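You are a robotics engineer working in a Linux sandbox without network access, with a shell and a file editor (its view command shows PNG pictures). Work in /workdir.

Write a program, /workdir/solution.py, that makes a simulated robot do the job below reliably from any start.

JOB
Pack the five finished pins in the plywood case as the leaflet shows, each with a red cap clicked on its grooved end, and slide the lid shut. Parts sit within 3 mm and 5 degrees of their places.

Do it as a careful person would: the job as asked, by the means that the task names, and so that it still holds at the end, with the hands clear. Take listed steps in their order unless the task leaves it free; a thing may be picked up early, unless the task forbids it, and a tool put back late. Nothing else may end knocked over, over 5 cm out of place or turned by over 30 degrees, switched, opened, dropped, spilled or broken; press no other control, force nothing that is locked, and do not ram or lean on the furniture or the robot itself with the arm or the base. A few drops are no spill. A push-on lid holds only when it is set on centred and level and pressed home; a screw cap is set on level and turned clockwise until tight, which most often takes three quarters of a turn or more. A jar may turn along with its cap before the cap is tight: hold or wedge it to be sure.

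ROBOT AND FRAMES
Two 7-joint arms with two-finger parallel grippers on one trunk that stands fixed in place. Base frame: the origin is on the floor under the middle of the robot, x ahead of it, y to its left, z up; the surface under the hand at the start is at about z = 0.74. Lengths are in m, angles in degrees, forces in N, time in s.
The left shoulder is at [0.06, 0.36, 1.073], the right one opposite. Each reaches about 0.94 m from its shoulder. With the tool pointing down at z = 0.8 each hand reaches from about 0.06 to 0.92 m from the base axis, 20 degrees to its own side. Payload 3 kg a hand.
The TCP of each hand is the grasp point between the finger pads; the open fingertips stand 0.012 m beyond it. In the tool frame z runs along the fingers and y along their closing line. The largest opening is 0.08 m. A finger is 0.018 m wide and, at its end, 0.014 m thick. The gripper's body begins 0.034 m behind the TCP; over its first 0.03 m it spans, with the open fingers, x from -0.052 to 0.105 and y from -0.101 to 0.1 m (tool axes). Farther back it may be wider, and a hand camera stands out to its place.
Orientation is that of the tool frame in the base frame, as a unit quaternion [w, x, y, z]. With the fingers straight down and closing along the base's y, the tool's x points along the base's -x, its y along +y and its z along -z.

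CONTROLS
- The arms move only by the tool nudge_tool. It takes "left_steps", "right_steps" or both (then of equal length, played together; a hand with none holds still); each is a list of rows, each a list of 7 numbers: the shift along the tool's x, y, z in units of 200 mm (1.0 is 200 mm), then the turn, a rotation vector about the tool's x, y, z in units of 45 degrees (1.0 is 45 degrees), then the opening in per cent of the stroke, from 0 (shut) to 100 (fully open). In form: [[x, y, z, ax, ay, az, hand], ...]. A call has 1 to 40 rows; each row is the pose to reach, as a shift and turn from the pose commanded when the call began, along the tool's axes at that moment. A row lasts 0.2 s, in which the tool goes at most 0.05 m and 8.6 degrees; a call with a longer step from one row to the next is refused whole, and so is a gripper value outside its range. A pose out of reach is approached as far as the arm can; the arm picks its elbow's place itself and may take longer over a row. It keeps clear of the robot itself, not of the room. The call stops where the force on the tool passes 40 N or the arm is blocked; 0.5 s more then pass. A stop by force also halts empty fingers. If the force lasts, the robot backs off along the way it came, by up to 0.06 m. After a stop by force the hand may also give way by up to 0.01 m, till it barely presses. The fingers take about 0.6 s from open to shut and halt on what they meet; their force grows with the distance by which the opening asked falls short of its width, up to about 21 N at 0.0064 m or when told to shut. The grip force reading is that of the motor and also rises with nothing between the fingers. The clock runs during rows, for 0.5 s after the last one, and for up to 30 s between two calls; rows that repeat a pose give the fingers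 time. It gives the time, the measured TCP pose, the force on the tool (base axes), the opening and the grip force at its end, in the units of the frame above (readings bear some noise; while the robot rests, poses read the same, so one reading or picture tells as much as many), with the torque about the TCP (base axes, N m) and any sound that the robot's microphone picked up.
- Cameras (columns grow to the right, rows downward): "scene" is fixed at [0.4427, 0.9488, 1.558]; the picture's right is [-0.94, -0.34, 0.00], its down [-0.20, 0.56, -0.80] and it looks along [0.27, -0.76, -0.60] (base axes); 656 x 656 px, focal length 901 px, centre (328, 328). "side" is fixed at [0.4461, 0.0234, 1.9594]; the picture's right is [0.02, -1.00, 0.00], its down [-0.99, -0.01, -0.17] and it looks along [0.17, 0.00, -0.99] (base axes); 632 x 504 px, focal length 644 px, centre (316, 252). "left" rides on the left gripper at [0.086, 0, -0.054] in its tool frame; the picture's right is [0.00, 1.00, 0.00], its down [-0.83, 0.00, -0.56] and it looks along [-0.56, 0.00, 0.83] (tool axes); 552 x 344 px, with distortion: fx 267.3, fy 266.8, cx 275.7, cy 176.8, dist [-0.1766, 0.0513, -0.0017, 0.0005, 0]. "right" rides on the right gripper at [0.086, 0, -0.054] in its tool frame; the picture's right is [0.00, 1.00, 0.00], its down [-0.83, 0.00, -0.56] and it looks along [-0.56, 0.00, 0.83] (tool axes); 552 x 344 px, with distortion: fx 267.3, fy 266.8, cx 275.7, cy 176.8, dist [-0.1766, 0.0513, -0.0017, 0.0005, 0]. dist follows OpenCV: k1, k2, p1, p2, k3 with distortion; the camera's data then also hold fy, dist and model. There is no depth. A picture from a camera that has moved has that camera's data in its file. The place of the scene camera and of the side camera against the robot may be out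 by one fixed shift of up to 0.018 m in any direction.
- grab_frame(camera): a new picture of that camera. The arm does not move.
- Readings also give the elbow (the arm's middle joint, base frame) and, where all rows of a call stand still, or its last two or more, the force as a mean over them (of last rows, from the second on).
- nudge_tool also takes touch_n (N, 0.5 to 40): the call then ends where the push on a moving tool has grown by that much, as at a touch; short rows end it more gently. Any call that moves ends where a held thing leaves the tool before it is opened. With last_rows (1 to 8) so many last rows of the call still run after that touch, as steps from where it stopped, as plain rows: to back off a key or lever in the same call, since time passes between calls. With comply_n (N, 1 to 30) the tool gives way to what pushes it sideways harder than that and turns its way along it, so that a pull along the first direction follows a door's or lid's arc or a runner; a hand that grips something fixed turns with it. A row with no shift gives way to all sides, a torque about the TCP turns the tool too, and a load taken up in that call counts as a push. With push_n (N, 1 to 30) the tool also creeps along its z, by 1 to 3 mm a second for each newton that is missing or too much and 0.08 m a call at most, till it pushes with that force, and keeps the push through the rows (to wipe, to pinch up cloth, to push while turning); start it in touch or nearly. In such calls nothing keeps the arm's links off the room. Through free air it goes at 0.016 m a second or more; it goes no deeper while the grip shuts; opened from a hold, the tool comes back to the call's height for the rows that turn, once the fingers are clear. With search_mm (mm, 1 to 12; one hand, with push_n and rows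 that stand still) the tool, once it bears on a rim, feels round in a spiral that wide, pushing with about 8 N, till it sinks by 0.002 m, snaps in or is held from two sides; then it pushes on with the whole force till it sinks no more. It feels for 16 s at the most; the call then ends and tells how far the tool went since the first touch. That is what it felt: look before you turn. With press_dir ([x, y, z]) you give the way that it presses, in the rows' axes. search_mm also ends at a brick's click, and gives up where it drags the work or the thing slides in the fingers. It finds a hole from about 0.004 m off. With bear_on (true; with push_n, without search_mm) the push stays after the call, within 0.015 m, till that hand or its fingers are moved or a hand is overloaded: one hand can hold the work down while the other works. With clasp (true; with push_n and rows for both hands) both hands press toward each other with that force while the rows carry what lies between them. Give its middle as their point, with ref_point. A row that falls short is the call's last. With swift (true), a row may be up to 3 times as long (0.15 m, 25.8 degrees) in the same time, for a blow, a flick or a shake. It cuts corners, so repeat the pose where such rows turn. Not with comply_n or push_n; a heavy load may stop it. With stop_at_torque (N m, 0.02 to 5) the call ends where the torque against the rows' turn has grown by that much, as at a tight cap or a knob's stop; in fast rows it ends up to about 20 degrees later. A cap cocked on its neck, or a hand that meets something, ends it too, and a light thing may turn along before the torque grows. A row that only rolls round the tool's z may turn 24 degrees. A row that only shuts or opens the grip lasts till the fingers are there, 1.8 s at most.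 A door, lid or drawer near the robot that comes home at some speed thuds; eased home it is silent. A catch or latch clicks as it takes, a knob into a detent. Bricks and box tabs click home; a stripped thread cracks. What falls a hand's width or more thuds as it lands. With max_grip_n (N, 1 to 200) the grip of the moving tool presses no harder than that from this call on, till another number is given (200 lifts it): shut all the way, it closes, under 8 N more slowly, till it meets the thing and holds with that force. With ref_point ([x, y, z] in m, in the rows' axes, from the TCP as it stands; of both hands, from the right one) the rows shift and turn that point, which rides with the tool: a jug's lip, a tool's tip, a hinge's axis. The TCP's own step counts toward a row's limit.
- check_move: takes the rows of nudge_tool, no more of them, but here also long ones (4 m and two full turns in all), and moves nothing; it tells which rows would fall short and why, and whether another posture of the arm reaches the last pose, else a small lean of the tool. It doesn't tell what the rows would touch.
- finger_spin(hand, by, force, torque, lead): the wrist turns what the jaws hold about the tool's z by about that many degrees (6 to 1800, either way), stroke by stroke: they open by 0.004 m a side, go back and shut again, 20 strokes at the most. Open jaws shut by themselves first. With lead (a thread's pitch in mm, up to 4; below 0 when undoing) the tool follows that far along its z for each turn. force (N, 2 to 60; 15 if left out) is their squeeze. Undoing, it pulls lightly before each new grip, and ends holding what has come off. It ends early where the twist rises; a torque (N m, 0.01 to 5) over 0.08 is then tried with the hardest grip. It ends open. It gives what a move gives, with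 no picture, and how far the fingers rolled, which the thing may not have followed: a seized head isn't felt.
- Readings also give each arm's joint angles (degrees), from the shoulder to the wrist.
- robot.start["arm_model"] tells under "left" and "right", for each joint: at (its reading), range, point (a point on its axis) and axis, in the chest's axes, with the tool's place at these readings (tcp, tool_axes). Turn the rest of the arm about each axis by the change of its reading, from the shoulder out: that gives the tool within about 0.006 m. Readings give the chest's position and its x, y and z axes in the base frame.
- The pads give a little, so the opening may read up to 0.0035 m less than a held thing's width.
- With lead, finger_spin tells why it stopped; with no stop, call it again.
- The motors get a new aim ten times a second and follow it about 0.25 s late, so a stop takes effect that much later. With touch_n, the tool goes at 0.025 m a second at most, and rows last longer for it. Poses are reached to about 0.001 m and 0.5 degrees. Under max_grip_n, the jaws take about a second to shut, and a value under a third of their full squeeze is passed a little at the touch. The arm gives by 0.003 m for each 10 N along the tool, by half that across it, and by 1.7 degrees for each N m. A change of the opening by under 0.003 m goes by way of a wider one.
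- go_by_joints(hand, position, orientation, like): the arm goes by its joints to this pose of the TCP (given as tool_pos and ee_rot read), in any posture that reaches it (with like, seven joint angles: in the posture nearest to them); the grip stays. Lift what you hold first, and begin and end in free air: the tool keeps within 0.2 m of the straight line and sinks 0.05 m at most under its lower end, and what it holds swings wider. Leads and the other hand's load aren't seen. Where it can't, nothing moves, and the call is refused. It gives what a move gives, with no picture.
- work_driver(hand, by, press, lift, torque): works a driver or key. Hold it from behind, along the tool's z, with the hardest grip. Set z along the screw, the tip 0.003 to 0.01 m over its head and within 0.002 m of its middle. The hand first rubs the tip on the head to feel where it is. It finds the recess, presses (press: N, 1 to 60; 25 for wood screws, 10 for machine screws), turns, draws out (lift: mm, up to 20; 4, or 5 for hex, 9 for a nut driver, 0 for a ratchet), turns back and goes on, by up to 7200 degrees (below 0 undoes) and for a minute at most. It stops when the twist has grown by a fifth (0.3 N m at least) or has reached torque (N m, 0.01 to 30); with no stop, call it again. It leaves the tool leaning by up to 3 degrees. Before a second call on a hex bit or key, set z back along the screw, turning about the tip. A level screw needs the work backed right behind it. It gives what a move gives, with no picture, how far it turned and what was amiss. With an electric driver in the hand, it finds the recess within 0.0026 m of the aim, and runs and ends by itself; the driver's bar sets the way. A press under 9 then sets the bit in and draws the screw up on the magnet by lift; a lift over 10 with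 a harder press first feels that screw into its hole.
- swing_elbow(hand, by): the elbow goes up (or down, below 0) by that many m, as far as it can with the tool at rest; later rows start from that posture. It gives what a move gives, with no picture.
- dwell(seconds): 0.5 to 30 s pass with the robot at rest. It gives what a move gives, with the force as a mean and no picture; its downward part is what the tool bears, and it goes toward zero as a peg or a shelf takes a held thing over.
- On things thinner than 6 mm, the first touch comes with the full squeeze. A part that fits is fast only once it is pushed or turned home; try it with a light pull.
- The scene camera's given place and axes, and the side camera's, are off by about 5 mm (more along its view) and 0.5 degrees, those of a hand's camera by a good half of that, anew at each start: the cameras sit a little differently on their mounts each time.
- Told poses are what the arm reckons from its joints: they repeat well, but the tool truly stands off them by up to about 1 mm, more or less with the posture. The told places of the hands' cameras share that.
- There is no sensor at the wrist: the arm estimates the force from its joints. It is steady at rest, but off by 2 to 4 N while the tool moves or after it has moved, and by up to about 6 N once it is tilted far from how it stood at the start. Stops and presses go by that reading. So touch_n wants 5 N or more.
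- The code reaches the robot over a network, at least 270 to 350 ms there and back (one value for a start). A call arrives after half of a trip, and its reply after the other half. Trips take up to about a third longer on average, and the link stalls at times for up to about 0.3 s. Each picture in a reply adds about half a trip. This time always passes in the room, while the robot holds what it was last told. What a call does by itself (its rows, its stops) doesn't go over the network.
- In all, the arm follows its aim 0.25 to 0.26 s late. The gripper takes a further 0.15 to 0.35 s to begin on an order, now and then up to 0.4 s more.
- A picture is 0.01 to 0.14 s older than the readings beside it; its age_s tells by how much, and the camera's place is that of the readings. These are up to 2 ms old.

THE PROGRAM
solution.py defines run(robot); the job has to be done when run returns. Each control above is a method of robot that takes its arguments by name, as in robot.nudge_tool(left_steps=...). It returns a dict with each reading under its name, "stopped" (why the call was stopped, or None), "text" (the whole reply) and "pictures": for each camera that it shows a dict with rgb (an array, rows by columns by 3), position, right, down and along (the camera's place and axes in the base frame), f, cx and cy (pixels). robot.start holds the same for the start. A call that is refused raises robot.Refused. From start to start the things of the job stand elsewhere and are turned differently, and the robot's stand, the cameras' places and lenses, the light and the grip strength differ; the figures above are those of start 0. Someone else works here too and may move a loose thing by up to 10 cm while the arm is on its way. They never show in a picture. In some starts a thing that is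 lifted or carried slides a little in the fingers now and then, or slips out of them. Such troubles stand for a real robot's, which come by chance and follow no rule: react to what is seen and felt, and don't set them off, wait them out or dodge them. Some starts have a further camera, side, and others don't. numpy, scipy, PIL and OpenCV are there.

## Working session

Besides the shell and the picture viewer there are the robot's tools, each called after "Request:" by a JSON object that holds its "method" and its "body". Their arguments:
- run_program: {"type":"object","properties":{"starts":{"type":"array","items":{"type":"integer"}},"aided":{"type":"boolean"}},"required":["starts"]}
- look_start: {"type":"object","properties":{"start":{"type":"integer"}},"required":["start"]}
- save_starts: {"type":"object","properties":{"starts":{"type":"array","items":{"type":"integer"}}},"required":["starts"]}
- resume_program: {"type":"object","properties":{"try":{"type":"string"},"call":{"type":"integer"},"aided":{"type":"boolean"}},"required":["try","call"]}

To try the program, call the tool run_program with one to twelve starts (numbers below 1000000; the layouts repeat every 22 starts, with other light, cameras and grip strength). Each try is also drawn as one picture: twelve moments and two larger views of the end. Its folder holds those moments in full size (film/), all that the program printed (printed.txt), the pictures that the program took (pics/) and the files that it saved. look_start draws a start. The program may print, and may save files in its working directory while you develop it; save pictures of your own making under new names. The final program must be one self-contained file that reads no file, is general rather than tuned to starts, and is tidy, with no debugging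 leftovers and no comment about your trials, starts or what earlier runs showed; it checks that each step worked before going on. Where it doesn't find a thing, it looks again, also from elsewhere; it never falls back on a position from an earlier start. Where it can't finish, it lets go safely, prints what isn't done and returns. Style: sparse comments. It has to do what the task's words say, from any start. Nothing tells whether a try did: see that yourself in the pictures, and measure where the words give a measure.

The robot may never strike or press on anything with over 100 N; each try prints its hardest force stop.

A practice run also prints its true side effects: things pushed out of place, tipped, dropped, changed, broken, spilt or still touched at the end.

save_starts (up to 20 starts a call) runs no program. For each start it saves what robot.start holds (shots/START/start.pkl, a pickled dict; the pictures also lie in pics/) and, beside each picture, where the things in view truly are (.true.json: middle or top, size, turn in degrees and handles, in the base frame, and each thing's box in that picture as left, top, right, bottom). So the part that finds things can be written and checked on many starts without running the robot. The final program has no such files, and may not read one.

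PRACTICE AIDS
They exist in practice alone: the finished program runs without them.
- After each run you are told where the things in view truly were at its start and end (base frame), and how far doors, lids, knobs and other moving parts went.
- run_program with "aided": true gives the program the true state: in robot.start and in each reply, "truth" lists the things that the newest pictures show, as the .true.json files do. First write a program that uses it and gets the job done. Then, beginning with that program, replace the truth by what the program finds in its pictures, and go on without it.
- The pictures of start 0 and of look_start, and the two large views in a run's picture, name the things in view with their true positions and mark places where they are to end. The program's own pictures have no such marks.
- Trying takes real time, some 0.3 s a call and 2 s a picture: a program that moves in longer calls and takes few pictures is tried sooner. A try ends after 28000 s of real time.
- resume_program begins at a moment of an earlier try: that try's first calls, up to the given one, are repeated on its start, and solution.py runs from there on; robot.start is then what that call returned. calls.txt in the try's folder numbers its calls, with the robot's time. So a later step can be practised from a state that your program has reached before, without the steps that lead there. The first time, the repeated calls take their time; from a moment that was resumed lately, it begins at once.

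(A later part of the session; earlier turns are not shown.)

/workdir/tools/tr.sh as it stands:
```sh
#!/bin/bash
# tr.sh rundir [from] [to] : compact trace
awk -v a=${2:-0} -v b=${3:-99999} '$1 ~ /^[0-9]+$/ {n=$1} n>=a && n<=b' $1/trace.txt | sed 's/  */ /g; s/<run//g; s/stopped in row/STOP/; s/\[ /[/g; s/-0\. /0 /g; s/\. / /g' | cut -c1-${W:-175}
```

```bash
cd /workdir && cat src/c_vision.py
```

```text
# ---------------------------------------------------------------- vision

@dataclass(eq=False)
class Thing:
    kind: str
    pose: np.ndarray
    score: float = 0.0

    @property
    def shape(self):
        return SHAPES[self.kind]

    def cloud(self):
        return apply(self.pose, self.shape.cloud)

    def middle(self):
        return self.pose @ self.shape.middle

    def lowest(self):
        return apply(self.pose, self.shape.hull)[:, 2].min()

    def stands(self):
        return self.pose[2, 2] > 0.995 and abs(self.pose[2, 3] - TABLE) < 0.1


class Shot:
    """A hand camera's picture, with the place it was taken from."""

    def __init__(self, picture, tool, opening, mount):
        self.lens, self.tool = picture, tool
        self.fingers = [tool @ turn(z=side) @ shift(y=opening / 2) for side in (0, 180)]
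        self.told = self.told_pose(picture)
        self.pose = self.told @ mount
        rgb = np.asarray(picture['rgb'], np.float32)
        self.linear = cv2.GaussianBlur((rgb / 255) ** 2.2, (0, 0), 0.5)
        self.log = np.log(cv2.GaussianBlur(rgb, (0, 0), 0.8) + 12)
        du, dv = (cv2.Sobel(self.log, cv2.CV_32F, k, 1 - k, scale=1 / 8) for k in (1, 0))
        self.tensor = np.stack([(du * du).sum(2), (du * dv).sum(2), (dv * dv).sum(2)], -1)

    @staticmethod
    def told_pose(picture):
        pose = shift(*1000 * np.array(picture['position']))
        axes = np.array([picture['right'], picture['down'], picture['along']]).T
        pose[:3, :3] = Rotation.from_matrix(axes).as_matrix()
        return pose

    def pixels(self, local):
        lens = self.lens
        k1, k2, p1, p2, k3 = lens.get('dist', (0,) * 5)
        depth = np.maximum(local[..., 2], 1.0)
        x, y = np.clip(local[..., 0] / depth, -3, 3), np.clip(local[..., 1] / depth, -3, 3)
        r = x * x + y * y
        gain = 1 + r * (k1 + r * (k2 + r * k3))
        u = x * gain + 2 * p1 * x * y + p2 * (r + 2 * x * x)
        v = y * gain + 2 * p2 * x * y + p1 * (r + 2 * y * y)
        return np.stack([lens['f'] * u + lens['cx'], lens.get('fy', lens['f']) * v + lens['cy']], -1)

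    def project(self, points):
        return self.pixels(apply(inv(self.pose), points))

    def sees(self, points, others=()):
        """Which points are in the picture and not behind the fingers or the other things."""
        pixel = self.project(points)
        seen = np.all((pixel > 3) & (pixel < np.array(self.log.shape[1::-1]) - 4), axis=-1)
        for shape, pose in [(FINGER, f) for f in self.fingers] + [(t.shape, t.pose) for t in others]:
            seen &= ~shape.hides(apply(inv(pose), points), apply(inv(pose), self.pose[:3, 3]))
        return seen

    def cover_fingers(self, image, value):
        for finger in self.fingers:
            cv2.fillConvexPoly(image, cv2.convexHull(self.project(apply(finger, FINGER_CORNERS)).astype(np.int32)), value)
        return image

    def outline(self, shape, pose, others):
        """Visible edge points: place on the shape, pixel, normal, edge number, pixels per camera mm."""
        points, directions, edge = shape.outline(apply(inv(pose), self.pose[:3, 3]))
        seen = self.sees(apply(pose, points), others)
        to_camera = inv(self.pose) @ pose
        local = apply(to_camera, points[seen])
        pixel = self.pixels(local)
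        slope = np.stack([(self.pixels(local + 0.01 * e) - pixel) / 0.01 for e in np.eye(3)], -1)
        tangent = unit(np.einsum('nij,nj->ni', slope, directions[seen] @ to_camera[:3, :3].T))
        return points[seen], pixel, tangent[:, ::-1] * [-1, 1], edge[seen], slope

    def crispness(self, pixel, normal, plain):
        """From 0 to 1: how plainly an edge with that normal passes through each pixel."""
        uu, uv, vv = np.moveaxis(sample(self.tensor, pixel), -1, 0)
        across = uu * normal[..., 0] ** 2 + 2 * uv * normal[..., 0] * normal[..., 1] + vv * normal[..., 1] ** 2
        lead = np.sqrt(across.clip(0)) - np.sqrt((uu + vv - across).clip(0))
        return np.tanh(lead.clip(0) / plain)

    def nearest_edges(self, pixel, normal, reach):
        """How far along each normal the picture has an edge, and how much to trust it."""
        steps = np.arange(-reach - 1, reach + 1.01, 0.5)
        line = pixel[:, None] + steps[:, None] * normal[:, None]
        side = 1.2 * normal[:, None, ::-1] * [-1, 1]
        values = sum(sample(self.linear, line + k * side, cv2.INTER_CUBIC) for k in (-1, 0, 1)) / 3
        change = np.linalg.norm(values[:, 2:] - values[:, :-2], axis=2)
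        contrast = change / (np.linalg.norm(values[:, 1:-1], axis=2) + 0.02)
        peak = (change[:, 1:-1] >= change[:, :-2]) & (change[:, 1:-1] > change[:, 2:])
        merit = peak * np.tanh(contrast[:, 1:-1] / 0.3) * np.exp(-(steps[2:-2] / reach) ** 2)
        rows, best = np.arange(len(pixel)), merit.argmax(1) + 1
        a, b, c = (change[rows, best + k] for k in (-1, 0, 1))
        offset = steps[best + 1] + 0.25 * ((a - c) / np.minimum(a - 2 * b + c, -1e-9)).clip(-1, 1)
        return offset, (merit.max(1) > 0) * ((contrast[rows, best] - 0.03) / 0.15).clip(0, 1)


def sample(image, pixel, mode=cv2.INTER_LINEAR, outside=0.0):
    pixel = np.asarray(pixel, np.float32)
    if not pixel.size:
        return np.zeros(pixel.shape[:-1] + image.shape[2:], np.float32)
    sheet = pixel if pixel.ndim == 3 else pixel[None]
    return cv2.remap(image, sheet, None, mode, borderValue=outside).reshape(pixel.shape[:-1] + image.shape[2:])


def motion(points, slope, to_camera):
    """Pixels per mm and per degree of the shape's six motions, for each point."""
    linear = slope @ to_camera[:3, :3]
    return np.concatenate([linear, np.radians(np.cross(points[:, None], linear))], 2)


def support(shots, shape, pose, others=()):
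    """From 0 to 1: how much of a shape's outline the pictures show."""
    values = np.concatenate([shot.crispness(*shot.outline(shape, pose, others)[1:3], shape.plain) for shot in shots])
    return float(values.mean()) if len(values) >= 12 else 0.0


def align(shots, shape, pose, spans, about, others):
    """The best pose on a lattice that spans so far along each of the shape's motions."""
    views = []
    for shot in shots:
        points, pixel, normal, _, slope = shot.outline(shape, pose, others)
        if len(points) >= 12:
            pick = np.linspace(0, len(points) - 1, min(len(points), 160 // len(shots))).astype(int)
            rate = motion(apply(inv(about), points[pick]), slope[pick], inv(shot.pose) @ pose @ about)
            views.append((shot, pixel[pick], normal[pick], rate))
    if not views:
        return pose
    speed = np.percentile(np.linalg.norm(np.concatenate([view[3] for view in views]), axis=1), 85, axis=0)
    halves = np.array(spans) * speed / 1.5
    while np.prod(2 * np.ceil(halves) + 1) > 9000:
        halves *= 0.9
    steps = grid(*[np.linspace(-s, s, 2 * int(n) + 1) for s, n in zip(spans, np.ceil(halves))]).reshape(-1, 6)
    merit = np.mean([shot.crispness(pixel + (steps @ rate.reshape(-1, 6).T).reshape(len(steps), -1, 2), normal, shape.plain).mean(1)
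                     for shot, pixel, normal, rate in views], axis=0)
    merit -= 0.02 * ((steps / (np.array(spans) + 1e-9)) ** 2).sum(1)
    return moved(pose, steps[merit.argmax()], about)


def edge_equations(shot, shape, pose, reach, about, others):
    """Rates for the shape's and the camera's motions, the offsets to explain, and their weights."""
    points, pixel, normal, edge, slope = shot.outline(shape, pose, others)
    offset, trust = shot.nearest_edges(pixel, normal, reach)
    if reach < 3.5:
        gap = pixel[:, None] - pixel
        crowded = (np.abs(gap).max(2) < 3) & (edge[:, None] != edge) & (np.abs(normal @ normal.T) > 0.8)
        trust = trust * np.where(crowded.any(1), 0.1, 1)
    to_camera = inv(shot.pose) @ pose
    own = motion(apply(inv(about), points), slope, to_camera @ about)
    camera = -motion(apply(to_camera, points), slope, np.eye(4))
    return np.einsum('ni,nij->nj', normal, np.concatenate([own, camera], 2)), offset, trust


def robust_step(rates, offset, trust, give, strayed, scale):
    step, stiffness = np.zeros(len(give)), 1 / (np.array(give) + 1e-4) ** 2
    for _ in range(8):
        weight = 0.5 * trust / (1 + ((offset - rates @ step) / scale) ** 2) ** 2
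        step = np.linalg.solve(rates.T @ (rates * weight[:, None]) + np.diag(stiffness),
                               rates.T @ (weight * offset) - stiffness * strayed)
        scale = max(0.8 * scale, 0.4)
    return step


def fit(shots, kind, guess, give, spans=None, about=ORIGIN, others=()):
    """Lay a part's edges on the pictures'. give: how far each motion, in the frame about, may be off the guess."""
    shape = SHAPES[kind]
    pose = guess if spans is None else align(shots, shape, guess, spans, about, others)
    for reach in (4, 3, 2, 2):
        rates, offset, trust = map(np.concatenate, zip(*[edge_equations(s, shape, pose, reach, about, others) for s in shots]))
        strayed = untwist(inv(guess @ about) @ pose @ about)
        pose = moved(pose, robust_step(rates[:, :6], offset, trust, give, strayed, reach / 2), about)
    return Thing(kind, pose, support(shots, shape, pose, others))


# Shifts by which a part's edges can be taken for one another.
ALIASES = {'capped pin': [(0, 0, 10), (0, 0, 20)], **dict.fromkeys(('case', 'rim'), [(10, 0, 0), (0, 10, 0)]),
           **dict.fromkeys(('beech comb', 'black comb'), [(0, 10, 0), (0, 20, 0)])}


def refit(shot, thing, slack, others):
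    """A thing that may have slid or turned a little on what it lies on."""
    slides = [np.zeros(3)] + [way * np.array(alias) for alias in ALIASES.get(thing.kind, ()) for way in (-1, 1)]
    about, turns = inv(thing.pose) @ shift(*thing.middle()[:3, 3]), thing.kind != 'cap' or not thing.stands()
    seen = [fit([shot], thing.kind, thing.pose @ shift(*slide), (6, 6, 0, 0, 0, 4 * turns),
                (slack, slack, 0, 0, 0, turns * slack / 2), about, others) for slide in slides]
    return max(seen, key=lambda found: found.score - apart(found.middle(), thing.middle()) / 250)


# Where to begin looking for a held part: slid along the pads, sunk, and swung about the closing line.
Slips = namedtuple('Slips', 'slid sunk swung least')
SLIPS = {'capped pin': Slips(range(-54, 25, 6), [0], (0, -8, 8), 0.55), 'cap': Slips([0], (0, 4, 8), [0], 0.55),
         'beech comb': Slips(range(-12, 13, 6), (0, 5), (0, -8, 8), 0.52), 'black comb': Slips([0], [0], (0, -6, 6), 0.64),
         'lid': Slips(range(-12, 13, 6), (0, 5), (0, -8, 8), 0.55)}


def fit_held(shot, kind, grip):
    """A held part, and how far it has slid, sunk and swung in the fingers."""
    about, tries = inv(grip) @ shift(z=4), []
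    give = (1.5, 0.6, 1.5, 1, 1, 0.5) if kind == 'cap' else (3, 0.6, 1.5, 1, 4, 0.5)
    for x, z, swing in product(*SLIPS[kind][:3]):
        guess = moved(shot.tool @ grip, (x, 0, z, 0, swing, 0), about)
        seen = fit([shot], kind, guess, give, (give[0], 0.6, 2.5, 0, give[4], 0), about)
        tries.append((seen, np.abs(untwist(inv(shot.tool @ grip @ about) @ seen.pose @ about)[::2])))
    return max(tries, key=lambda pair: pair[0].score - pair[1] @ [1 / 600, 1 / 150, 1 / 400])


def calibrate(shots, pose, others=()):
    """The camera's error on its mount, from several pictures of the case at rest."""
    shape, count, mount, level = SHAPES['case'], len(shots), np.eye(4), pose
    poses = [fit([s], 'case', pose, (20, 20, 10, 0.5, 0.5, 10), (12, 12, 9, 0, 0, 0), others=others).pose for s in shots]
    give = np.r_[50, 50, 0.3, 0, 0, 20, 3, 3, 6, 0.4, 0.4, 0.4, np.tile([0.25, 0.25, 0.25, 0.03, 0.03, 0.03], count)]
    for reach in (4, 3, 3, 2, 2):
        blocks = []
        for k, shot in enumerate(shots):
            rates, offset, trust = edge_equations(shot, shape, poses[k], reach, ORIGIN, others)
            offset = offset + rates[:, :6] @ untwist(inv(pose) @ poses[k])
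            blocks.append((np.c_[rates, np.kron(np.eye(count)[k], rates[:, :6])], offset, trust))
        rates, offset, trust = (np.concatenate(part) for part in zip(*blocks))
        start = np.r_[np.zeros(12), np.concatenate([untwist(inv(pose) @ p) for p in poses])]
        strayed = np.r_[untwist(inv(level) @ pose), untwist(mount), np.zeros(6 * count)]
        step = start + robust_step(rates, offset - rates @ start, trust, give, strayed + start, reach / 2)
        pose, mount = pose @ twist(step[:6]), mount @ twist(step[6:12])
        poses = [pose @ twist(own) for own in step[12:].reshape(count, 6)]
        for shot in shots:
            shot.pose = shot.told @ mount
    scatter = max(apart(pose, p) for p in poses)
    return mount, Thing('case', pose, min(support([s], shape, pose, others) for s in shots)), scatter
```

```bash
cd /workdir && K=1 C=2 ./py tools/see.py 055_start281 296 298 300 302; cat src/d_stray.py src/d_search.py
```

```text
# ---------------------------------------------------------------- finding things that have fallen

# Frames on each part's long edges, the rolls about them to try, points that have its tint, and its core.
Stray = namedtuple('Stray', 'edges rolls probes core')
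STRAYS = {
    'cap': Stray((), (), [(0, 0, 9)], [(0, 0, 9)]),
    'capped pin': Stray([shift(6, 0, 76) @ turn(x=way) for way in (90, -90)], range(0, 360, 30), [(0, 0, 140), (0, 0, 148)],
                        corners([0], [0], range(8, 146, 4))),
    'lid': Stray([turn(z=side) @ shift(89.5 if side % 180 else 83.5, 0, PLATE) @ turn(z=way)
                  for side in (0, 90, 180, 270) for way in (0, 180)], range(-30, 31, 2), corners((-60, 60), (-60, 60), [PLATE]),
                 corners(range(-75, 76, 5), range(-75, 76, 5), [6])),
    **{kind: Stray([shift(x, 0, z) for x in (-6, 6) for z in (0, SHAPES[kind].size[2])], range(0, 360, 15),
                   corners([0], (-76, -48, -16, 16, 48, 76), [9]), corners([0], range(-76, 77, 4), [level]))
       for kind, level in (('beech comb', 6), ('black comb', 12))},
}
RED_WALL = corners([INNER_X], (-INNER_Y, INNER_Y), (FLOOR, RIM))


def unexplained(shot, known):
    """The pixels whose edges, and those whose colours, are not due to the known things."""
    ways = np.array([(np.cos(angle), np.sin(angle)) for angle in np.radians(np.arange(0, 180, 15))])
    layers, colours = np.ones((len(ways), *shot.log.shape[:2]), np.uint8), np.ones(shot.log.shape[:2], np.float32)
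    for thing in known:
        _, pixel, normal, _, _ = shot.outline(thing.shape, thing.pose, known)
        if len(pixel) < 3:
            continue
        strokes = (pixel[:, None] + [[-3], [3]] * (normal[:, ::-1] * [-1, 1])[:, None]).round().astype(np.int32)
        alike, hull = np.abs(ways @ normal.T) > 0.95, cv2.convexHull(strokes.reshape(-1, 2))
        for layer, chosen in zip(layers, alike):
            cv2.polylines(layer, strokes[chosen], False, 0, 3)
            if thing.shape.turned and chosen.mean() > 0.4:
                cv2.fillConvexPoly(layer, hull, 0)
        if thing.kind == 'case' and apply(inv(thing.pose), shot.pose[:3, 3])[0] < INNER_X:
            cv2.fillConvexPoly(colours, cv2.convexHull(shot.project(apply(thing.pose, RED_WALL)).astype(np.int32)), 0)
        if thing.kind in ('cap', 'capped pin'):
            cap = drum(11, thing.shape.size[2] + np.array([-20, 2]))
            cv2.fillConvexPoly(colours, cv2.convexHull(shot.project(apply(thing.pose, cap)).astype(np.int32)), 0)
    uu, uv, vv = np.moveaxis(cv2.blur(shot.tensor, (3, 3)), -1, 0)
    way = np.round(np.degrees(np.arctan2(2 * uv, uu - vv)) / 30).astype(int) % len(ways)
    edges = np.take_along_axis(layers, way[None], 0)[0].astype(np.float32)
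    return shot.cover_fingers(edges, 0), shot.cover_fingers(colours, 0)


class Clues:
    """What a picture shows near a place, apart from the things that are known."""

    def __init__(self, shot, table, kind, place, known):
        self.eye, self.shape, self.probes = shot.pose[:3, 3], SHAPES[kind], STRAYS[kind].probes
        edges, colours = unexplained(shot, known)
        self.shot, self.tint = copy(shot), tinted(shot, table, SEARCHES[kind].tint)
        self.shot.tensor = cv2.GaussianBlur(shot.tensor * edges[..., None], (0, 0), 0.7)
        self.plane = grid(*[place[k] + np.arange(-220, 221) for k in (0, 1)], [place[2]])[:, :, 0]
        self.log, self.free, self.blobs = (sample(image, shot.project(self.plane)) for image in (shot.log, edges, colours * self.tint))
        self.free *= over_the_table(self.plane, 40)

    def lifted(self, points, heights):
        """Where the rays through points pass the heights."""
        return self.eye + (points - self.eye) * ((heights - self.eye[2]) / (points[..., 2] - self.eye[2]))[..., None]

    def long_edges(self):
        edges = cv2.Canny((60 * (self.log - 2)).clip(0, 255).astype(np.uint8), 10, 24) * (self.free > 0.6)
        lines = cv2.HoughLinesP(edges, 1, np.pi / 360, 30, minLineLength=50, maxLineGap=18)
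        ends = [self.plane[[a, b], [c, d]] for c, a, d, b in (() if lines is None else lines[:, 0])]
        return sorted(ends, key=lambda pair: -np.linalg.norm(pair[1] - pair[0]))[:30]

    def spots(self):
        _, _, stats, centres = cv2.connectedComponentsWithStats((self.blobs > 0.7).astype(np.uint8))
        return [self.plane[round(row), round(column)] for (column, row), area in zip(centres, stats[:, 4]) if 60 < area < 1500]

    def shows(self, points, ahead):
        """How plainly edges run from the points toward those ahead, as a mean along each row."""
        pixel = self.shot.project(points)
        normal = unit(self.shot.project(ahead) - pixel)[..., ::-1] * [-1, 1]
        return self.shot.crispness(pixel, normal, self.shape.plain).mean(-1)

    def rate(self, poses):
        tint = sample(self.tint, self.shot.project(apply(poses, self.probes))).mean(-1)
        if self.shape.turned:
            x, y, _ = apply(inv(poses), [self.eye])[:, 0].T
            poses = poses @ twist(np.degrees(np.arctan2(y, x))[:, None] * np.eye(6)[5])
        points, directions = self.shape.wire()
        return self.shows(apply(poses, points), apply(poses, points + 0.1 * directions)) * (0.3 + 0.7 * tint)


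def over_the_table(points, margin=0.0):
    return (np.abs(points[..., 0] - 735) < 230 + margin) & (np.abs(points[..., 1]) < 570 + margin)


def possible(thing, known):
    """Whether a part could lie there: on or over the table, and not inside another thing."""
    core = apply(thing.pose, STRAYS[thing.kind].core)
    gap = min([(core[:, 2] - TABLE).min()] + [other.shape.gap(apply(inv(other.pose), core)) for other in known])
    return 2 < gap < 20 and bool(over_the_table(thing.middle()[:3, 3]))


def edges_in_space(clues, heights):
    """The ends of long edges that several pictures agree on, best first."""
    pairs, parts, found = grid(heights, heights).reshape(-1, 2), np.linspace(0, 1, 14)[:, None], []
    for clue in clues:
        for ends in clue.long_edges():
            lines = clue.lifted(ends, pairs)
            points = lines[:, :1] + parts * (lines[:, 1:] - lines[:, :1])
            merit = sum(other.shows(points[:, :-1], points[:, 1:]) for other in clues if other is not clue)
            merit *= np.linalg.norm(ends[1] - ends[0]).clip(0, 150) ** 0.5
            for _ in range(2):
                best = merit.argmax()
                found.append((merit[best], lines[best]))
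                merit = merit * (np.abs(pairs - pairs[best]).max(1) > 9)
    return [line for _, line in sorted(found, key=lambda pair: -pair[0])[:20]]


def likely_poses(clues, kind, place):
    """Stacks of poses, each of which would account for one edge or one spot of colour."""
    heights, stray = place[2] + np.arange(-30, 55, 2.5), STRAYS[kind]
    if kind == 'cap':
        lying = np.array([ORIGIN] + [turn(z=yaw) @ turn(y=90) for yaw in range(0, 180, 15)]) @ shift(z=-9)
        for clue in clues:
            for spot in clue.spots():
                yield np.concatenate([shift(*centre) @ lying for centre in clue.lifted(spot, heights)])
        return
    for start, end in edges_in_space(clues, heights):
        slack = max(0, 85 - np.linalg.norm(end - start) / 2) + 10
        steps = grid([0], np.arange(-slack, slack, 4), [0], [0], stray.rolls, [0]).reshape(-1, 6)
        yield np.concatenate([spanning(start, end) @ twist(steps) @ inv(edge) for edge in stray.edges])


def hollowness(shots, pose, others):
    """How much darker a cap's upper end is in its middle than at its rim, in the near picture that faces it most."""
    top = pose @ shift(z=18)
    facing = [apply(inv(top), shot.pose[:3, 3]) for shot in shots]
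    shot, eye = max(zip(shots, facing), key=lambda pair: unit(pair[1])[2] * pair[0].sees(top[None, :3, 3], others)[0])
    rim, middle = (sample(shot.log, shot.project(apply(top, drum(radius, [0]))))[:, 0].mean() for radius in (7, 2.5))
    return (rim - middle - 0.15) * max(0.0, unit(eye)[2]) * (np.linalg.norm(eye) < 265)


def right_way_round(shots, cap, others):
    """A cap's pose, turned end for end if its hollow end was taken for the closed one."""
    return min((cap, moved(cap, (0, 0, 0, 180, 0, 0), SHAPES['cap'].middle)), key=lambda pose: hollowness(shots, pose, others))


def squared(kind, pose, drop=3.0):
    """The pose that looks the same and that plans expect; exactly on the table if the part stands there."""
    if SHAPES[kind].turned:
        pose = pose @ turn(z=bearing(pose[2]) if abs(pose[2, 2]) < 0.9 else -heading(pose))
    elif kind != 'lid' and pose[1, 1] < 0:
        pose = pose @ turn(z=180)
    level = pose[2, 2] > (0.9 if kind == 'cap' else 0.99) and abs(pose[2, 3] - TABLE) < drop
    return on_table(*pose[:2, 3], heading(pose)) if level else pose


def find_stray(shots, table, kind, place, known):
    """A part that lies anyhow near a place, from several pictures; None if it is not there."""
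    clues, shape = [Clues(shot, table, kind, place, known) for shot in shots], SHAPES[kind]
    rated, guesses, found = [], [], []
    for poses in likely_poses(clues, kind, place):
        poses = poses[(apply(poses, shape.wire()[0])[..., 2].min(1) > TABLE - 6) & over_the_table((poses @ shape.middle)[:, :3, 3])]
        if len(poses):
            merit = np.mean([clue.rate(poses) for clue in clues], axis=0)
            rated += [(merit[k], poses[k]) for k in np.argsort(-merit)[:5]]
    for _, pose in sorted(rated, key=lambda pair: -pair[0]):
        if len(guesses) < 12 and not any(np.all(gaps(pose @ shape.middle, guess @ shape.middle) < (3, 12)) for guess in guesses):
            guesses.append(pose)
    if SEARCHES[kind].size:
        guesses += [thing.pose for shot in shots for thing in find(shot, table, kind, place, 200, known)[:1]]
    for guess in guesses:
        swing = 20 if kind == 'cap' else 4
        thing = fit(shots, kind, guess, (4, 4, 4, swing, 12, 0 if shape.turned else 4), (2, 2, 2, 0, 0, 0), shape.middle, known)
        novel = np.mean([clue.rate(thing.pose[None])[0] for clue in clues])
        if thing.score > 0.63 and novel > 0.25 and possible(thing, known):
            found.append((thing.score + novel, thing))
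    if not found:
        return None
    thing = max(found, key=lambda pair: pair[0])[1]
    return Thing(kind, squared(kind, right_way_round(shots, thing.pose, known) if kind == 'cap' else thing.pose), thing.score)


# ---------------------------------------------------------------- finding things that stand on the table

def table_colour(shot):
    points = grid(np.arange(550, 980, 10), np.arange(-450, 450, 10), [TABLE]).reshape(-1, 3)
    colours = sample(shot.log, shot.project(points[shot.sees(points)]))
    redness = colours[:, 0] - colours[:, 1]
    return np.median(colours[redness <= np.percentile(redness, 60)], axis=0)


def ramp(values, low, high):
    return ((values - low) / (high - low)).clip(0, 1)


def tinted(shot, table, tint):
    """From 0 to 1: how far each pixel has that tint against the table's colour; 0.5 behind the fingers."""
    r, g, b = np.moveaxis(shot.log - table, -1, 0)
    red = ramp(r - g, 0.55, 0.75)
    image = {'red': red, 'wood': ramp(r - b, 0.25, 0.42) * (1 - red),
             'black': ramp(b - g + (r - g) / 2, 0.07, 0.17) * ramp(-g, -0.35, -0.1) * (1 - red)}[tint]
    return shot.cover_fingers(np.ascontiguousarray(image, np.float32), 0.5)


def rectangles(shot, image, size, middle, radius, yaws):
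    """Poses at which a box of that size on the table would show as a patch of the image, best first."""
    n = int((radius + np.hypot(size[0], size[1]) / 2 + 12) / 2)
    axis = 2.0 * np.arange(-n, n + 1)
    levels = [sample(image, shot.project(grid(middle[0] + axis, middle[1] + axis, [TABLE + z])[:, :, 0]), outside=0.5)
              for z in (0, size[2])]
    found = []
    for yaw in yaws:
        c, s = np.cos(np.radians(yaw)), np.sin(np.radians(yaw))
        warp = np.array([[c, s, n * (1 - c - s)], [-s, c, n * (1 - c + s)]])
        turned = [cv2.warpAffine(level, warp, level.shape, flags=cv2.WARP_INVERSE_MAP | 1) for level in levels]
        sides = []
        for k in (0, 1):
            window = (3, 2 * int(0.22 * size[1 - k]) + 1)[::2 * k - 1]
            strip = np.minimum(*[cv2.blur(level, window) for level in turned])
            inner, outer = round(size[k] / 4 - 2), round(size[k] / 4 + 2.5)
            sides += [np.roll(strip, way * inner, k) - np.roll(strip, way * outer, k) for way in (-1, 1)]
        merit = 0.7 * np.mean(sides, 0) + 0.3 * np.min(sides, 0)
        for i, j in np.argwhere((merit > 0.27) & (merit >= cv2.dilate(merit, np.ones((7, 7))))):
            x, y = c * axis[i] - s * axis[j], s * axis[i] + c * axis[j]
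            if np.hypot(x, y) < radius:
                found.append((merit[i, j], middle[0] + x, middle[1] + y, yaw))
    poses = []
    for _, x, y, yaw in sorted(found, reverse=True):
        if not any(covers(pose, size, (x, y, TABLE), 6) for pose in poses):
            poses.append(on_table(x, y, yaw))
    return poses


def covers(pose, size, points, margin):
    """Whether any of the points lies over a footprint grown by the margin."""
    return bool((np.abs(apply(inv(pose), points)[..., :2]) < np.array(size[:2]) / 2 + margin).all(-1).any())


Search = namedtuple('Search', 'tint size yaws least')
SEARCHES = {
    'case': Search('wood', (176, 190, 50), range(-56, 57, 4), 0.6),
    'lid': Search('wood', (167, 179, 4), range(-60, 61, 4), 0.58),
    'block': Search('wood', (70, 230, 32), range(-60, 61, 4), 0.6),
    'beech comb': Search('wood', (12, 169, 15), range(-90, 90, 3), 0.55),
    'black comb': Search('black', (12, 169, 17), range(-90, 90, 3), 0.58),
    'cap': Search('red', (15, 15, 18), (0,), 0.75),
    'capped pin': Search('red', None, None, 0.55),
}
ON_TABLE = (6, 6, 0, 0, 0, 4)


def find(shot, table, kind, middle, radius, others=()):
    """The things of a kind that stand on the table within the radius, best first."""
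    search, found = SEARCHES[kind], []
    spans = (3, 3, 0, 0, 0, 0) if kind == 'cap' else (4, 5, 0, 0, 0, 2)
    give = ON_TABLE if kind != 'cap' else (6, 6, 0, 0, 0, 0)
    for guess in rectangles(shot, tinted(shot, table, search.tint), search.size, middle, radius, search.yaws)[:9]:
        place = guess[:3, 3]
        if not (500 < place[0] < 1000) or any(covers(t.pose, t.shape.size, place, 3) for t in [*others, *found]):
            continue
        if shot.sees(apply(guess, SHAPES[kind].cloud), others).mean() < 0.6:
            continue
        thing = fit([shot], kind, guess, give, spans, others=others)
        if thing.score > search.least:
            found.append(thing)
    return sorted(found, key=lambda thing: -thing.score)


def leaflet_front(shot, table, others):
    """Points on the leaflet, on the camera's side. It leans back from where its white margin meets the table."""
    points = grid(np.arange(820, 1010, 4), np.sign(shot.pose[1, 3]) * np.arange(0, 501, 10), [TABLE])[:, :, 0]
    r, g, b = np.moveaxis(sample(shot.log, shot.project(points)) - table, -1, 0)
    white = (b > np.maximum(g, 0.35)) & (r > g + 0.15) & shot.sees(points.reshape(-1, 3), others).reshape(b.shape)
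    white = cv2.morphologyEx(white.astype(np.uint8), cv2.MORPH_OPEN, np.ones((1, 3)))
    foot = points[white.argmax(0), np.arange(b.shape[1])][white.any(0)]
    return np.concatenate([foot + (0.45 * height, 0, height) for height in range(0, 121, 12)])
```

View /workdir/view/a.png

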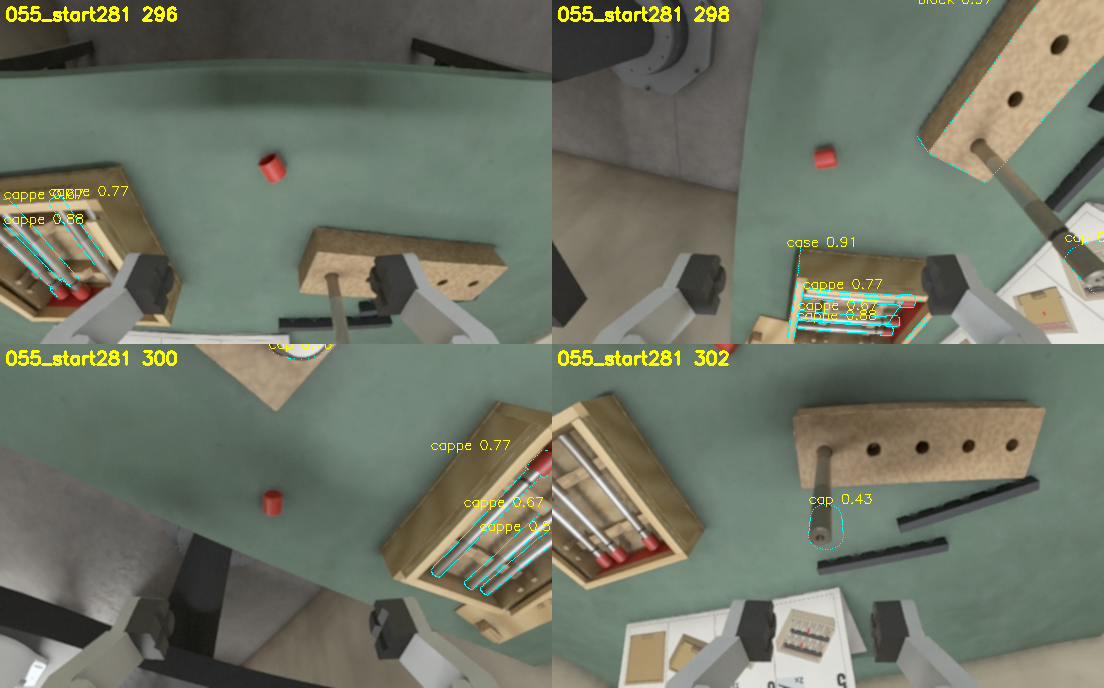

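```bash
cd /workdir && W=170 tools/tr.sh runs/055_start281 305 400 | grep -v 'look_round\|LOOK\|offset<' | cut -c1-150 | head -90
```

```text
 STRAY cap [714.5 125.4 770 ] found 1s
 fit hunt<account cap [589.4 62.2 9.6 -118.8 -25.6 -109.6] d [0 0 0 0 0 0.] 0.90 
 fit claim<hunt<account cap [713.6 125.6 141.5 -0.2 0.1 -10.7] d [0.9 2 -8.5 -0.2 0.1 0 ] 0.62 
 STRAY cap [597.6 65.9 770 ] found 1s
 fit hunt<account cap [590.6 61 8.3 -109.1 -27.3 -113.5] d [0 0 0 0 0 0.] 0.99 
 SNAP 316 capped pin 6
 SNAP 316 tackle cap
317 721.0 l travel<go<grasp [597.3 63.7 66.8] yaw -152.0 [1.1 -2.3] w 38.4 F [-0.3 -0.3 -0.7] q 22 34 7 113 -11 32 -115 
 fit confirm<grasp<take cap [590.9 60.6 8.3 -109.1 -27.4 -113.5] d [0 0.4 0 0 0 0 ] 0.98 
319 723.0 l grasp<take<tackle [597.5 63.8 44.5] yaw -152.0 [1.1 -2 ] w 38.4 F [-0.2 1.5 -1.7] q 22 37 7 112 -12 30 -114 
320 725.0 l grasp<take<tackle [598.7 65.1 16 ] yaw -152.0 [1.1 -2 ] w 38.4 F [-0.9 -0.2 -0.5] q 22 41 6 111 -13 28 -114 
321 726.5 l set_jaws<close_on<grasp [598.7 65.2 16.1] yaw -151.7 [1.1 -2 ] w 15.9 F [-1 0.4 -0.5] q 22 41 6 111 -13 28 -114 
322 728.3 l lift<take<tackle [598.6 65.3 56.3] yaw -151.7 [1.1 -2 ] w 15.9 F [0.2 0 -2.2] q 22 35 6 113 -11 31 -115 
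323 732.8 l travel<go<put_down [584.3 56.4 37.1] yaw -150.1 [27 -47.] w 15.9 F [0.7 0.1 -0.7] q 45 40 -6 114 -87 46 -33 
324 735.1 l put_down<fetch<cap_pin [584.9 56.3 17.3] yaw -150.1 [26.9 -46.8] w 15.9 F [0.9 -0.8 0.2] q 45 42 -6 112 -88 46 -32 STOP 6 (left hand): the
325 736.6 l set_jaws<let_go<put_down [584.9 56.4 17.3] yaw -150.0 [27 -46.7] w 25.8 F [0.9 -0.4 0.8] q 45 42 -6 112 -88 46 -32 
326 738.4 l let_go<put_down<fetch [556.7 41.2 40.4] yaw -150.1 [26.9 -46.8] w 25.8 F [1.5 -0.7 0.3] q 47 38 -4 116 -85 49 -33 
 SNAP 326 hunt cap
 STRAY cap [590 60 770.] found 1s
 fit hunt<account<fetch cap [580 55 0 0 0 -0.] d [0 0 0 0 0 -0.] 0.92 
 fit claim<hunt<account cap [713 123.6 150 0 0 -10.7] d [0 0 0 0 0 0.] 0.00 
 STRAY cap [580 55 770.] found 1s
 fit hunt<account<fetch cap [580.4 54.6 0 0 0 0 ] d [0 0 0 0 0 0.] 0.99 
339 781.6 l travel<go<grasp [581.2 54.7 66.4] yaw -15.1 [0 -0.1] w 37.8 F [0.1 -0.8 -1.6] q 40 33 -10 115 10 33 9 
 fit confirm<grasp<take cap [580.6 54.6 0 0 0 0 ] d [0.2 -0.1 0 0 0 0 ] 0.99 
341 783.6 l grasp<take<tackle [580.7 54.9 45.3] yaw -15.1 [0 -0.1] w 37.8 F [-1.2 0.1 -1.4] q 40 36 -9 114 10 31 8 
342 785.6 l grasp<take<tackle [580.5 54.6 16.7] yaw -15.1 [0 -0.1] w 37.8 F [-1.3 -0.1 -0.7] q 39 40 -8 113 11 28 8 
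343 787.1 l set_jaws<close_on<grasp [580.5 54.4 16.9] yaw -15.1 [0.4 0.1] w 15.9 F [-0.8 0.9 -1.3] q 39 40 -8 112 11 29 8 
344 788.7 l lift<take<tackle [581.3 54.3 56.5] yaw -15.1 [0.4 0.1] w 15.9 F [-1.8 -0.1 -2.2] q 40 35 -9 114 10 32 9 
345 791.8 l travel<go<hover [712.4 124.5 198.9] yaw -25.7 [-0.1 -0.1] w 15.9 F [-0.5 -0.8 -0.9] q 31 34 -13 91 9 56 -11 
 fit check_load<hover<cap_pin cap [712.7 124.6 182.7 -0.2 -0.1 -10.6] d [0.1 0.1 -0.6 -0.1 0 0 ] 1.00 
 fit confirm<hover<cap_pin block [728.4 213.5 0 0 0 -10.8] d [-1.6 1.2 0 0 0 0 ] 0.92 
 fit cap_pin<pack_pin pin [711.3 124.7 8 0.3 0.5 -10.8] d [-0.2 -0.4 0 0.2 0.5 0 ] 0.96 
347 794.0 l cap_pin<pack_pin [712.1 123.1 179.4] yaw -26.1 [-0.2 0.1] w 15.9 F [-1.4 -1.4 -1.5] q 30 35 -13 91 9 54 -11 
348 795.4 l settle<cap_pin<pack_pin [713 123.7 179.5] yaw -25.7 [0.2 0.2] w 15.9 F [-1.5 -0.2 -2.4] q 30 36 -13 91 9 55 -11 
349 796.8 l settle<cap_pin<pack_pin [712.5 124.3 179.4] yaw -25.7 [-0.2 -0.1] w 15.9 F [-1.1 -0.5 -3.4] q 30 35 -13 91 9 54 -11 
350 798.3 l settle<cap_pin<pack_pin [713.1 123.2 179.4] yaw -25.7 [0.3 0.2] w 15.9 F [-0.9 0.6 -0.4] q 30 36 -13 91 9 55 -11 
351 799.7 l settle<cap_pin<pack_pin [712.6 123.6 179.5] yaw -25.5 [-0.1 -0.1] w 15.9 F [-0.7 0.7 -1.8] q 30 35 -13 91 9 54 -11 
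352 801.5 l cap_pin<pack_pin [713.1 123.8 159.9] yaw -26.0 [-0.2 -0.2] w 15.9 F [-0.7 0 4.5] q 30 37 -12 92 9 52 -12 snap 
353 803.4 l set_jaws<let_go<cap_pin [713 123.8 159.9] yaw -26.1 [-0.2 -0.2] w 25.8 F [0 -1.1 -1.2] q 30 37 -12 92 9 52 -12 
354 805.2 l let_go<cap_pin<pack_pin [712.2 123.5 195.8] yaw -26.0 [0.2 -0.2] w 25.8 F [-0.8 0 -1 ] q 30 34 -12 91 8 56 -11 
355 809.4 l travel<park<go [500.6 480.6 309.9] yaw -0.3 [-0.2 0 ] w 25.8 F [-0.1 -0.7 -2.2] q 16 -16 -30 137 -9 57 -8 
356 813.6 r travel<go<grasp [614.7 -161.4 97.2] yaw 95.5 [-0.1 -0.3] w 31.8 F [-0.2 0.4 -0.7] q 11 27 8 119 -7 34 -71 
 fit confirm<grasp<slide_case case [699.2 -153.2 0 0 0 5.6] d [0.7 0.3 0 0 0 0 ] 0.90 
358 816.2 r grasp<slide_case<bring_case [616.6 -161.4 76.3] yaw 95.5 [0.1 0.4] w 31.8 F [-0.2 1 0 ] q 11 30 8 118 -7 33 -71 
359 818.3 r grasp<slide_case<bring_case [616.5 -161.1 48.1] yaw 95.9 [0.3 0 ] w 31.8 F [0.7 0.7 -1 ] q 12 34 8 117 -8 29 -71 
360 819.7 r set_jaws<close_on<grasp [616.3 -160.6 48.2] yaw 95.8 [0 -0.2] w 8.7 F [1 0.5 -0.2] q 12 34 7 117 -9 29 -70 
361 822.4 r slide_case<bring_case<pack_pin [546.2 -120.1 48 ] yaw 95.7 [0 -0.2] w 8.7 F [0.1 -1.7 -0.2] q 17 29 8 128 -10 24 -62 
362 823.8 r set_jaws<let_go<slide_case [547.1 -119.3 48.1] yaw 96.2 [0 -0.2] w 28.8 F [1.1 0.3 -0.4] q 17 29 8 127 -10 24 -63 
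363 825.6 r let_go<slide_case<bring_case [546.7 -119.5 87.7] yaw 96.2 [0 -0.2] w 28.8 F [2.1 2.6 -0.8] q 16 23 10 129 -8 29 -64 
364 827.3 r slide_case<bring_case<pack_pin [599.8 -113.2 130.1] yaw 95.8 [0 -0.] w 28.8 F [-0.7 1.1 -0.9] q 14 24 10 118 -7 38 -67 
 fit confirm<slide_case<bring_case case [629.3 -112.7 0 0 0 5.7] d [-1 -2.7 0 0 0 -0.3] 0.93 
366 833.5 r travel<park<draw_pin [501.1 -479.7 309.5] yaw 0.1 [0 0.2] w 28.8 F [0.9 1 -2.6] q -10 -14 -5 137 -2 57 -14 
367 836.1 l swing<draw_pin<pack_pin [589 322.6 300.3] yaw 34.1 [-47 -10.2] w 25.8 F [-0.1 0.9 0.8] q -3 0 -6 129 56 63 -8 
368 839.2 l swing<draw_pin<pack_pin [677.8 165.3 290.2] yaw -230.2 [-69.2 -57.6] w 25.8 F [-0.5 -1 -0.5] q -58 40 72 124 120 36 9 
369 841.4 l draw_pin<pack_pin [677.5 164.7 89.4] yaw -229.9 [-68.8 -58 ] w 36.0 F [0.5 0.3 1.5] q -44 63 51 115 113 45 -6 
 fit draw_pin<pack_pin capped pin [711.9 124.3 8.6 0.2 -0.1 -10.8] d [0.5 -0.6 0.6 0.2 -0.1 0 ] 0.96 
371 843.4 l draw_pin<pack_pin [691.7 148.1 91.1] yaw -229.9 [-68.8 -58 ] w 36.0 F [1.2 0.5 1.5] q -41 64 51 112 114 44 -6 
372 845.2 l draw_pin<pack_pin [707.1 129.3 89.8] yaw -230.4 [-69.2 -57.5] w 36.0 F [1.1 1.5 0.6] q -37 65 51 108 114 42 -5 
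373 846.9 l set_jaws<close_on<draw_pin [707.1 129.8 90.5] yaw -230.2 [-69.2 -57.6] w 11.1 F [2.3 2.2 0.9] q -37 65 51 108 115 42 -5 
374 848.9 l draw_pin<pack_pin [707.2 129.3 125.3] yaw -230.2 [-69.3 -57.5] w 11.1 F [0.9 1.2 -1.9] q -39 61 54 110 116 41 -4 
375 850.9 l rise<upright<draw_pin [706.6 129.5 290.1] yaw -230.2 [-69.2 -57.6] w 11.1 F [1.9 -0.4 -1.5] q -49 44 69 116 122 33 7 
376 855.0 l swing<upright<draw_pin [697.8 114.7 290.3] yaw -37.2 [-65 1.] w 11.1 F [0.2 0.3 -0.8] q -31 34 47 102 52 55 -60 
377 859.0 l swing<upright<draw_pin [689.4 100.3 290.1] yaw -179.9 [0 -0.1] w 11.1 F [-1.6 -0.7 -3.5] q -1 28 29 89 -15 66 -149 
378 861.8 l travel<go<hover [634.8 -112.4 100.6] yaw -174.7 [0.1 0.3] w 11.1 F [-0.4 -0.3 -3 ] q 22 54 25 74 -24 57 -124 
 fit check_load<hover<pack_pin capped pin [530.3 -122.6 94.9 -124.8 -5.9 -124.1] d [-23.4 0.6 -0.3 -0.1 0.1 -0.1] 0.86 
##### Setback: the capped pin has shifted in the fingers.
380 865.8 l lift<draw_back [634.8 -111.9 140.1] yaw -174.7 [0.1 0.3] w 11.1 F [-0.2 -1 -3.8] q 22 51 26 74 -23 60 -124 
381 867.6 l rise<draw_back [634.4 -111.8 225.4] yaw -174.6 [0.1 0.3] w 11.1 F [-0.9 -0.2 -2.8] q 21 45 28 71 -20 68 -126 
382 873.1 l travel<go<put_down [740 11.1 131.6] yaw -21.9 [0 -0.1] w 11.1 F [-2.2 -0.7 -2.1] q 27 53 0 66 0 60 5 
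383 875.3 l travel<go<put_down [756.3 30.4 34.9] yaw 0.0 [0 -0.1] w 11.1 F [-2 -0.5 -2.7] q 27 65 -3 60 4 55 24 
384 877.4 l put_down<empty_hands [757.3 28.8 16.2] yaw 0.0 [-0.1 -0.1] w 11.1 F [-1.8 0 -0.2] q 27 68 -3 58 4 55 24 
385 879.1 l set_jaws<let_go<put_down [757 29 14.9] yaw 0.3 [0 0.1] w 21.3 F [-1.2 -1.3 -1.2] q 27 68 -3 58 4 55 24 
386 880.9 l let_go<put_down<empty_hands [756.8 28.9 55.3] yaw 0.3 [0 0.1] w 21.3 F [-2.4 -1.1 -2 ] q 27 63 -3 61 4 57 24 
 SNAP 386 capped pin 6
 SNAP 386 tackle capped pin
387 883.5 l travel<go<grasp [773.2 30.1 65.9] yaw -0.1 [0.1 -11.9] w 34.2 F [-0.7 -0.6 -1 ] q 31 58 -8 71 2 40 26 
 fit confirm<grasp<take capped pin [862.9 29 8.3 0.4 -89.9 0.4] d [0 -1.8 -1.4 0.4 0 0 ] 0.87 
389 885.9 l grasp<take<tackle [779.2 27.9 44.1] yaw 0.7 [0.2 -11.9] w 34.2 F [-1.4 -0.8 -1.2] q 31 62 -8 67 2 40 27 
390 887.9 l grasp<take<tackle [785.9 28.4 17.4] yaw 0.7 [0.2 -11.9] w 34.2 F [-2.1 0.5 -0.9] q 30 67 -8 62 2 40 27 
391 889.3 l set_jaws<close_on<grasp [785.7 28.3 17.3] yaw 0.7 [0.2 -11.9] w 11.1 F [-1.2 -0.4 0 ] q 30 67 -8 62 2 40 27 
392 891.2 l lift<take<tackle [785.9 28 57.1] yaw 0.7 [0.2 -11.9] w 11.1 F [-0.9 -1.3 -2.4] q 31 62 -8 65 2 42 27 
393 896.6 l travel<go<hover [650.5 -94.7 117.8] yaw -152.0 [-2.2 8.9] w 10.8 F [-1.7 -1.3 -3 ] q 20 58 26 65 -16 68 -109 
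394 898.6 l travel<go<hover [631.5 -112.4 102.5] yaw -174.4 [-0.9 11.9] w 10.8 F [-0.6 -0.3 -3.2] q 20 62 30 61 -19 71 -129 
 fit check_load<hover<pack_pin capped pin [555.2 -120.1 96.1 -126.4 -6 -122.3] d [1.2 0.4 0.2 -0.1 -1.8 0 ] 0.81 
 fit confirm<hover<pack_pin case [629.6 -110.3 0 0 0 5.8] d [0.5 2.4 0 0 0 0.1] 0.89 
396 903.6 l pack_pin [630.9 -110.1 76.1] yaw -174.5 [-1 10.2] w 10.8 F [-1.4 -0.6 -3 ] q 20 62 29 64 -20 66 -128 
397 906.0 l pack_pin [630.4 -109.7 37.4] yaw -174.5 [-1 10.2] w 10.8 F [-2.3 -1.8 -2 ] q 21 66 28 63 -21 64 -129 
398 907.5 l set_jaws<let_go<pack_pin [630.5 -109.6 37.4] yaw -174.0 [-1.1 10.2] w 15.0 F [-2.7 -1.2 -1.5] q 21 66 28 63 -21 64 -128 
399 909.6 l let_go<pack_pin [641.8 -108.6 100.9] yaw -174.0 [-1.1 10.2] w 15.0 F [-0.6 -0.9 -2.2] q 20 62 29 61 -20 70 -129 
```

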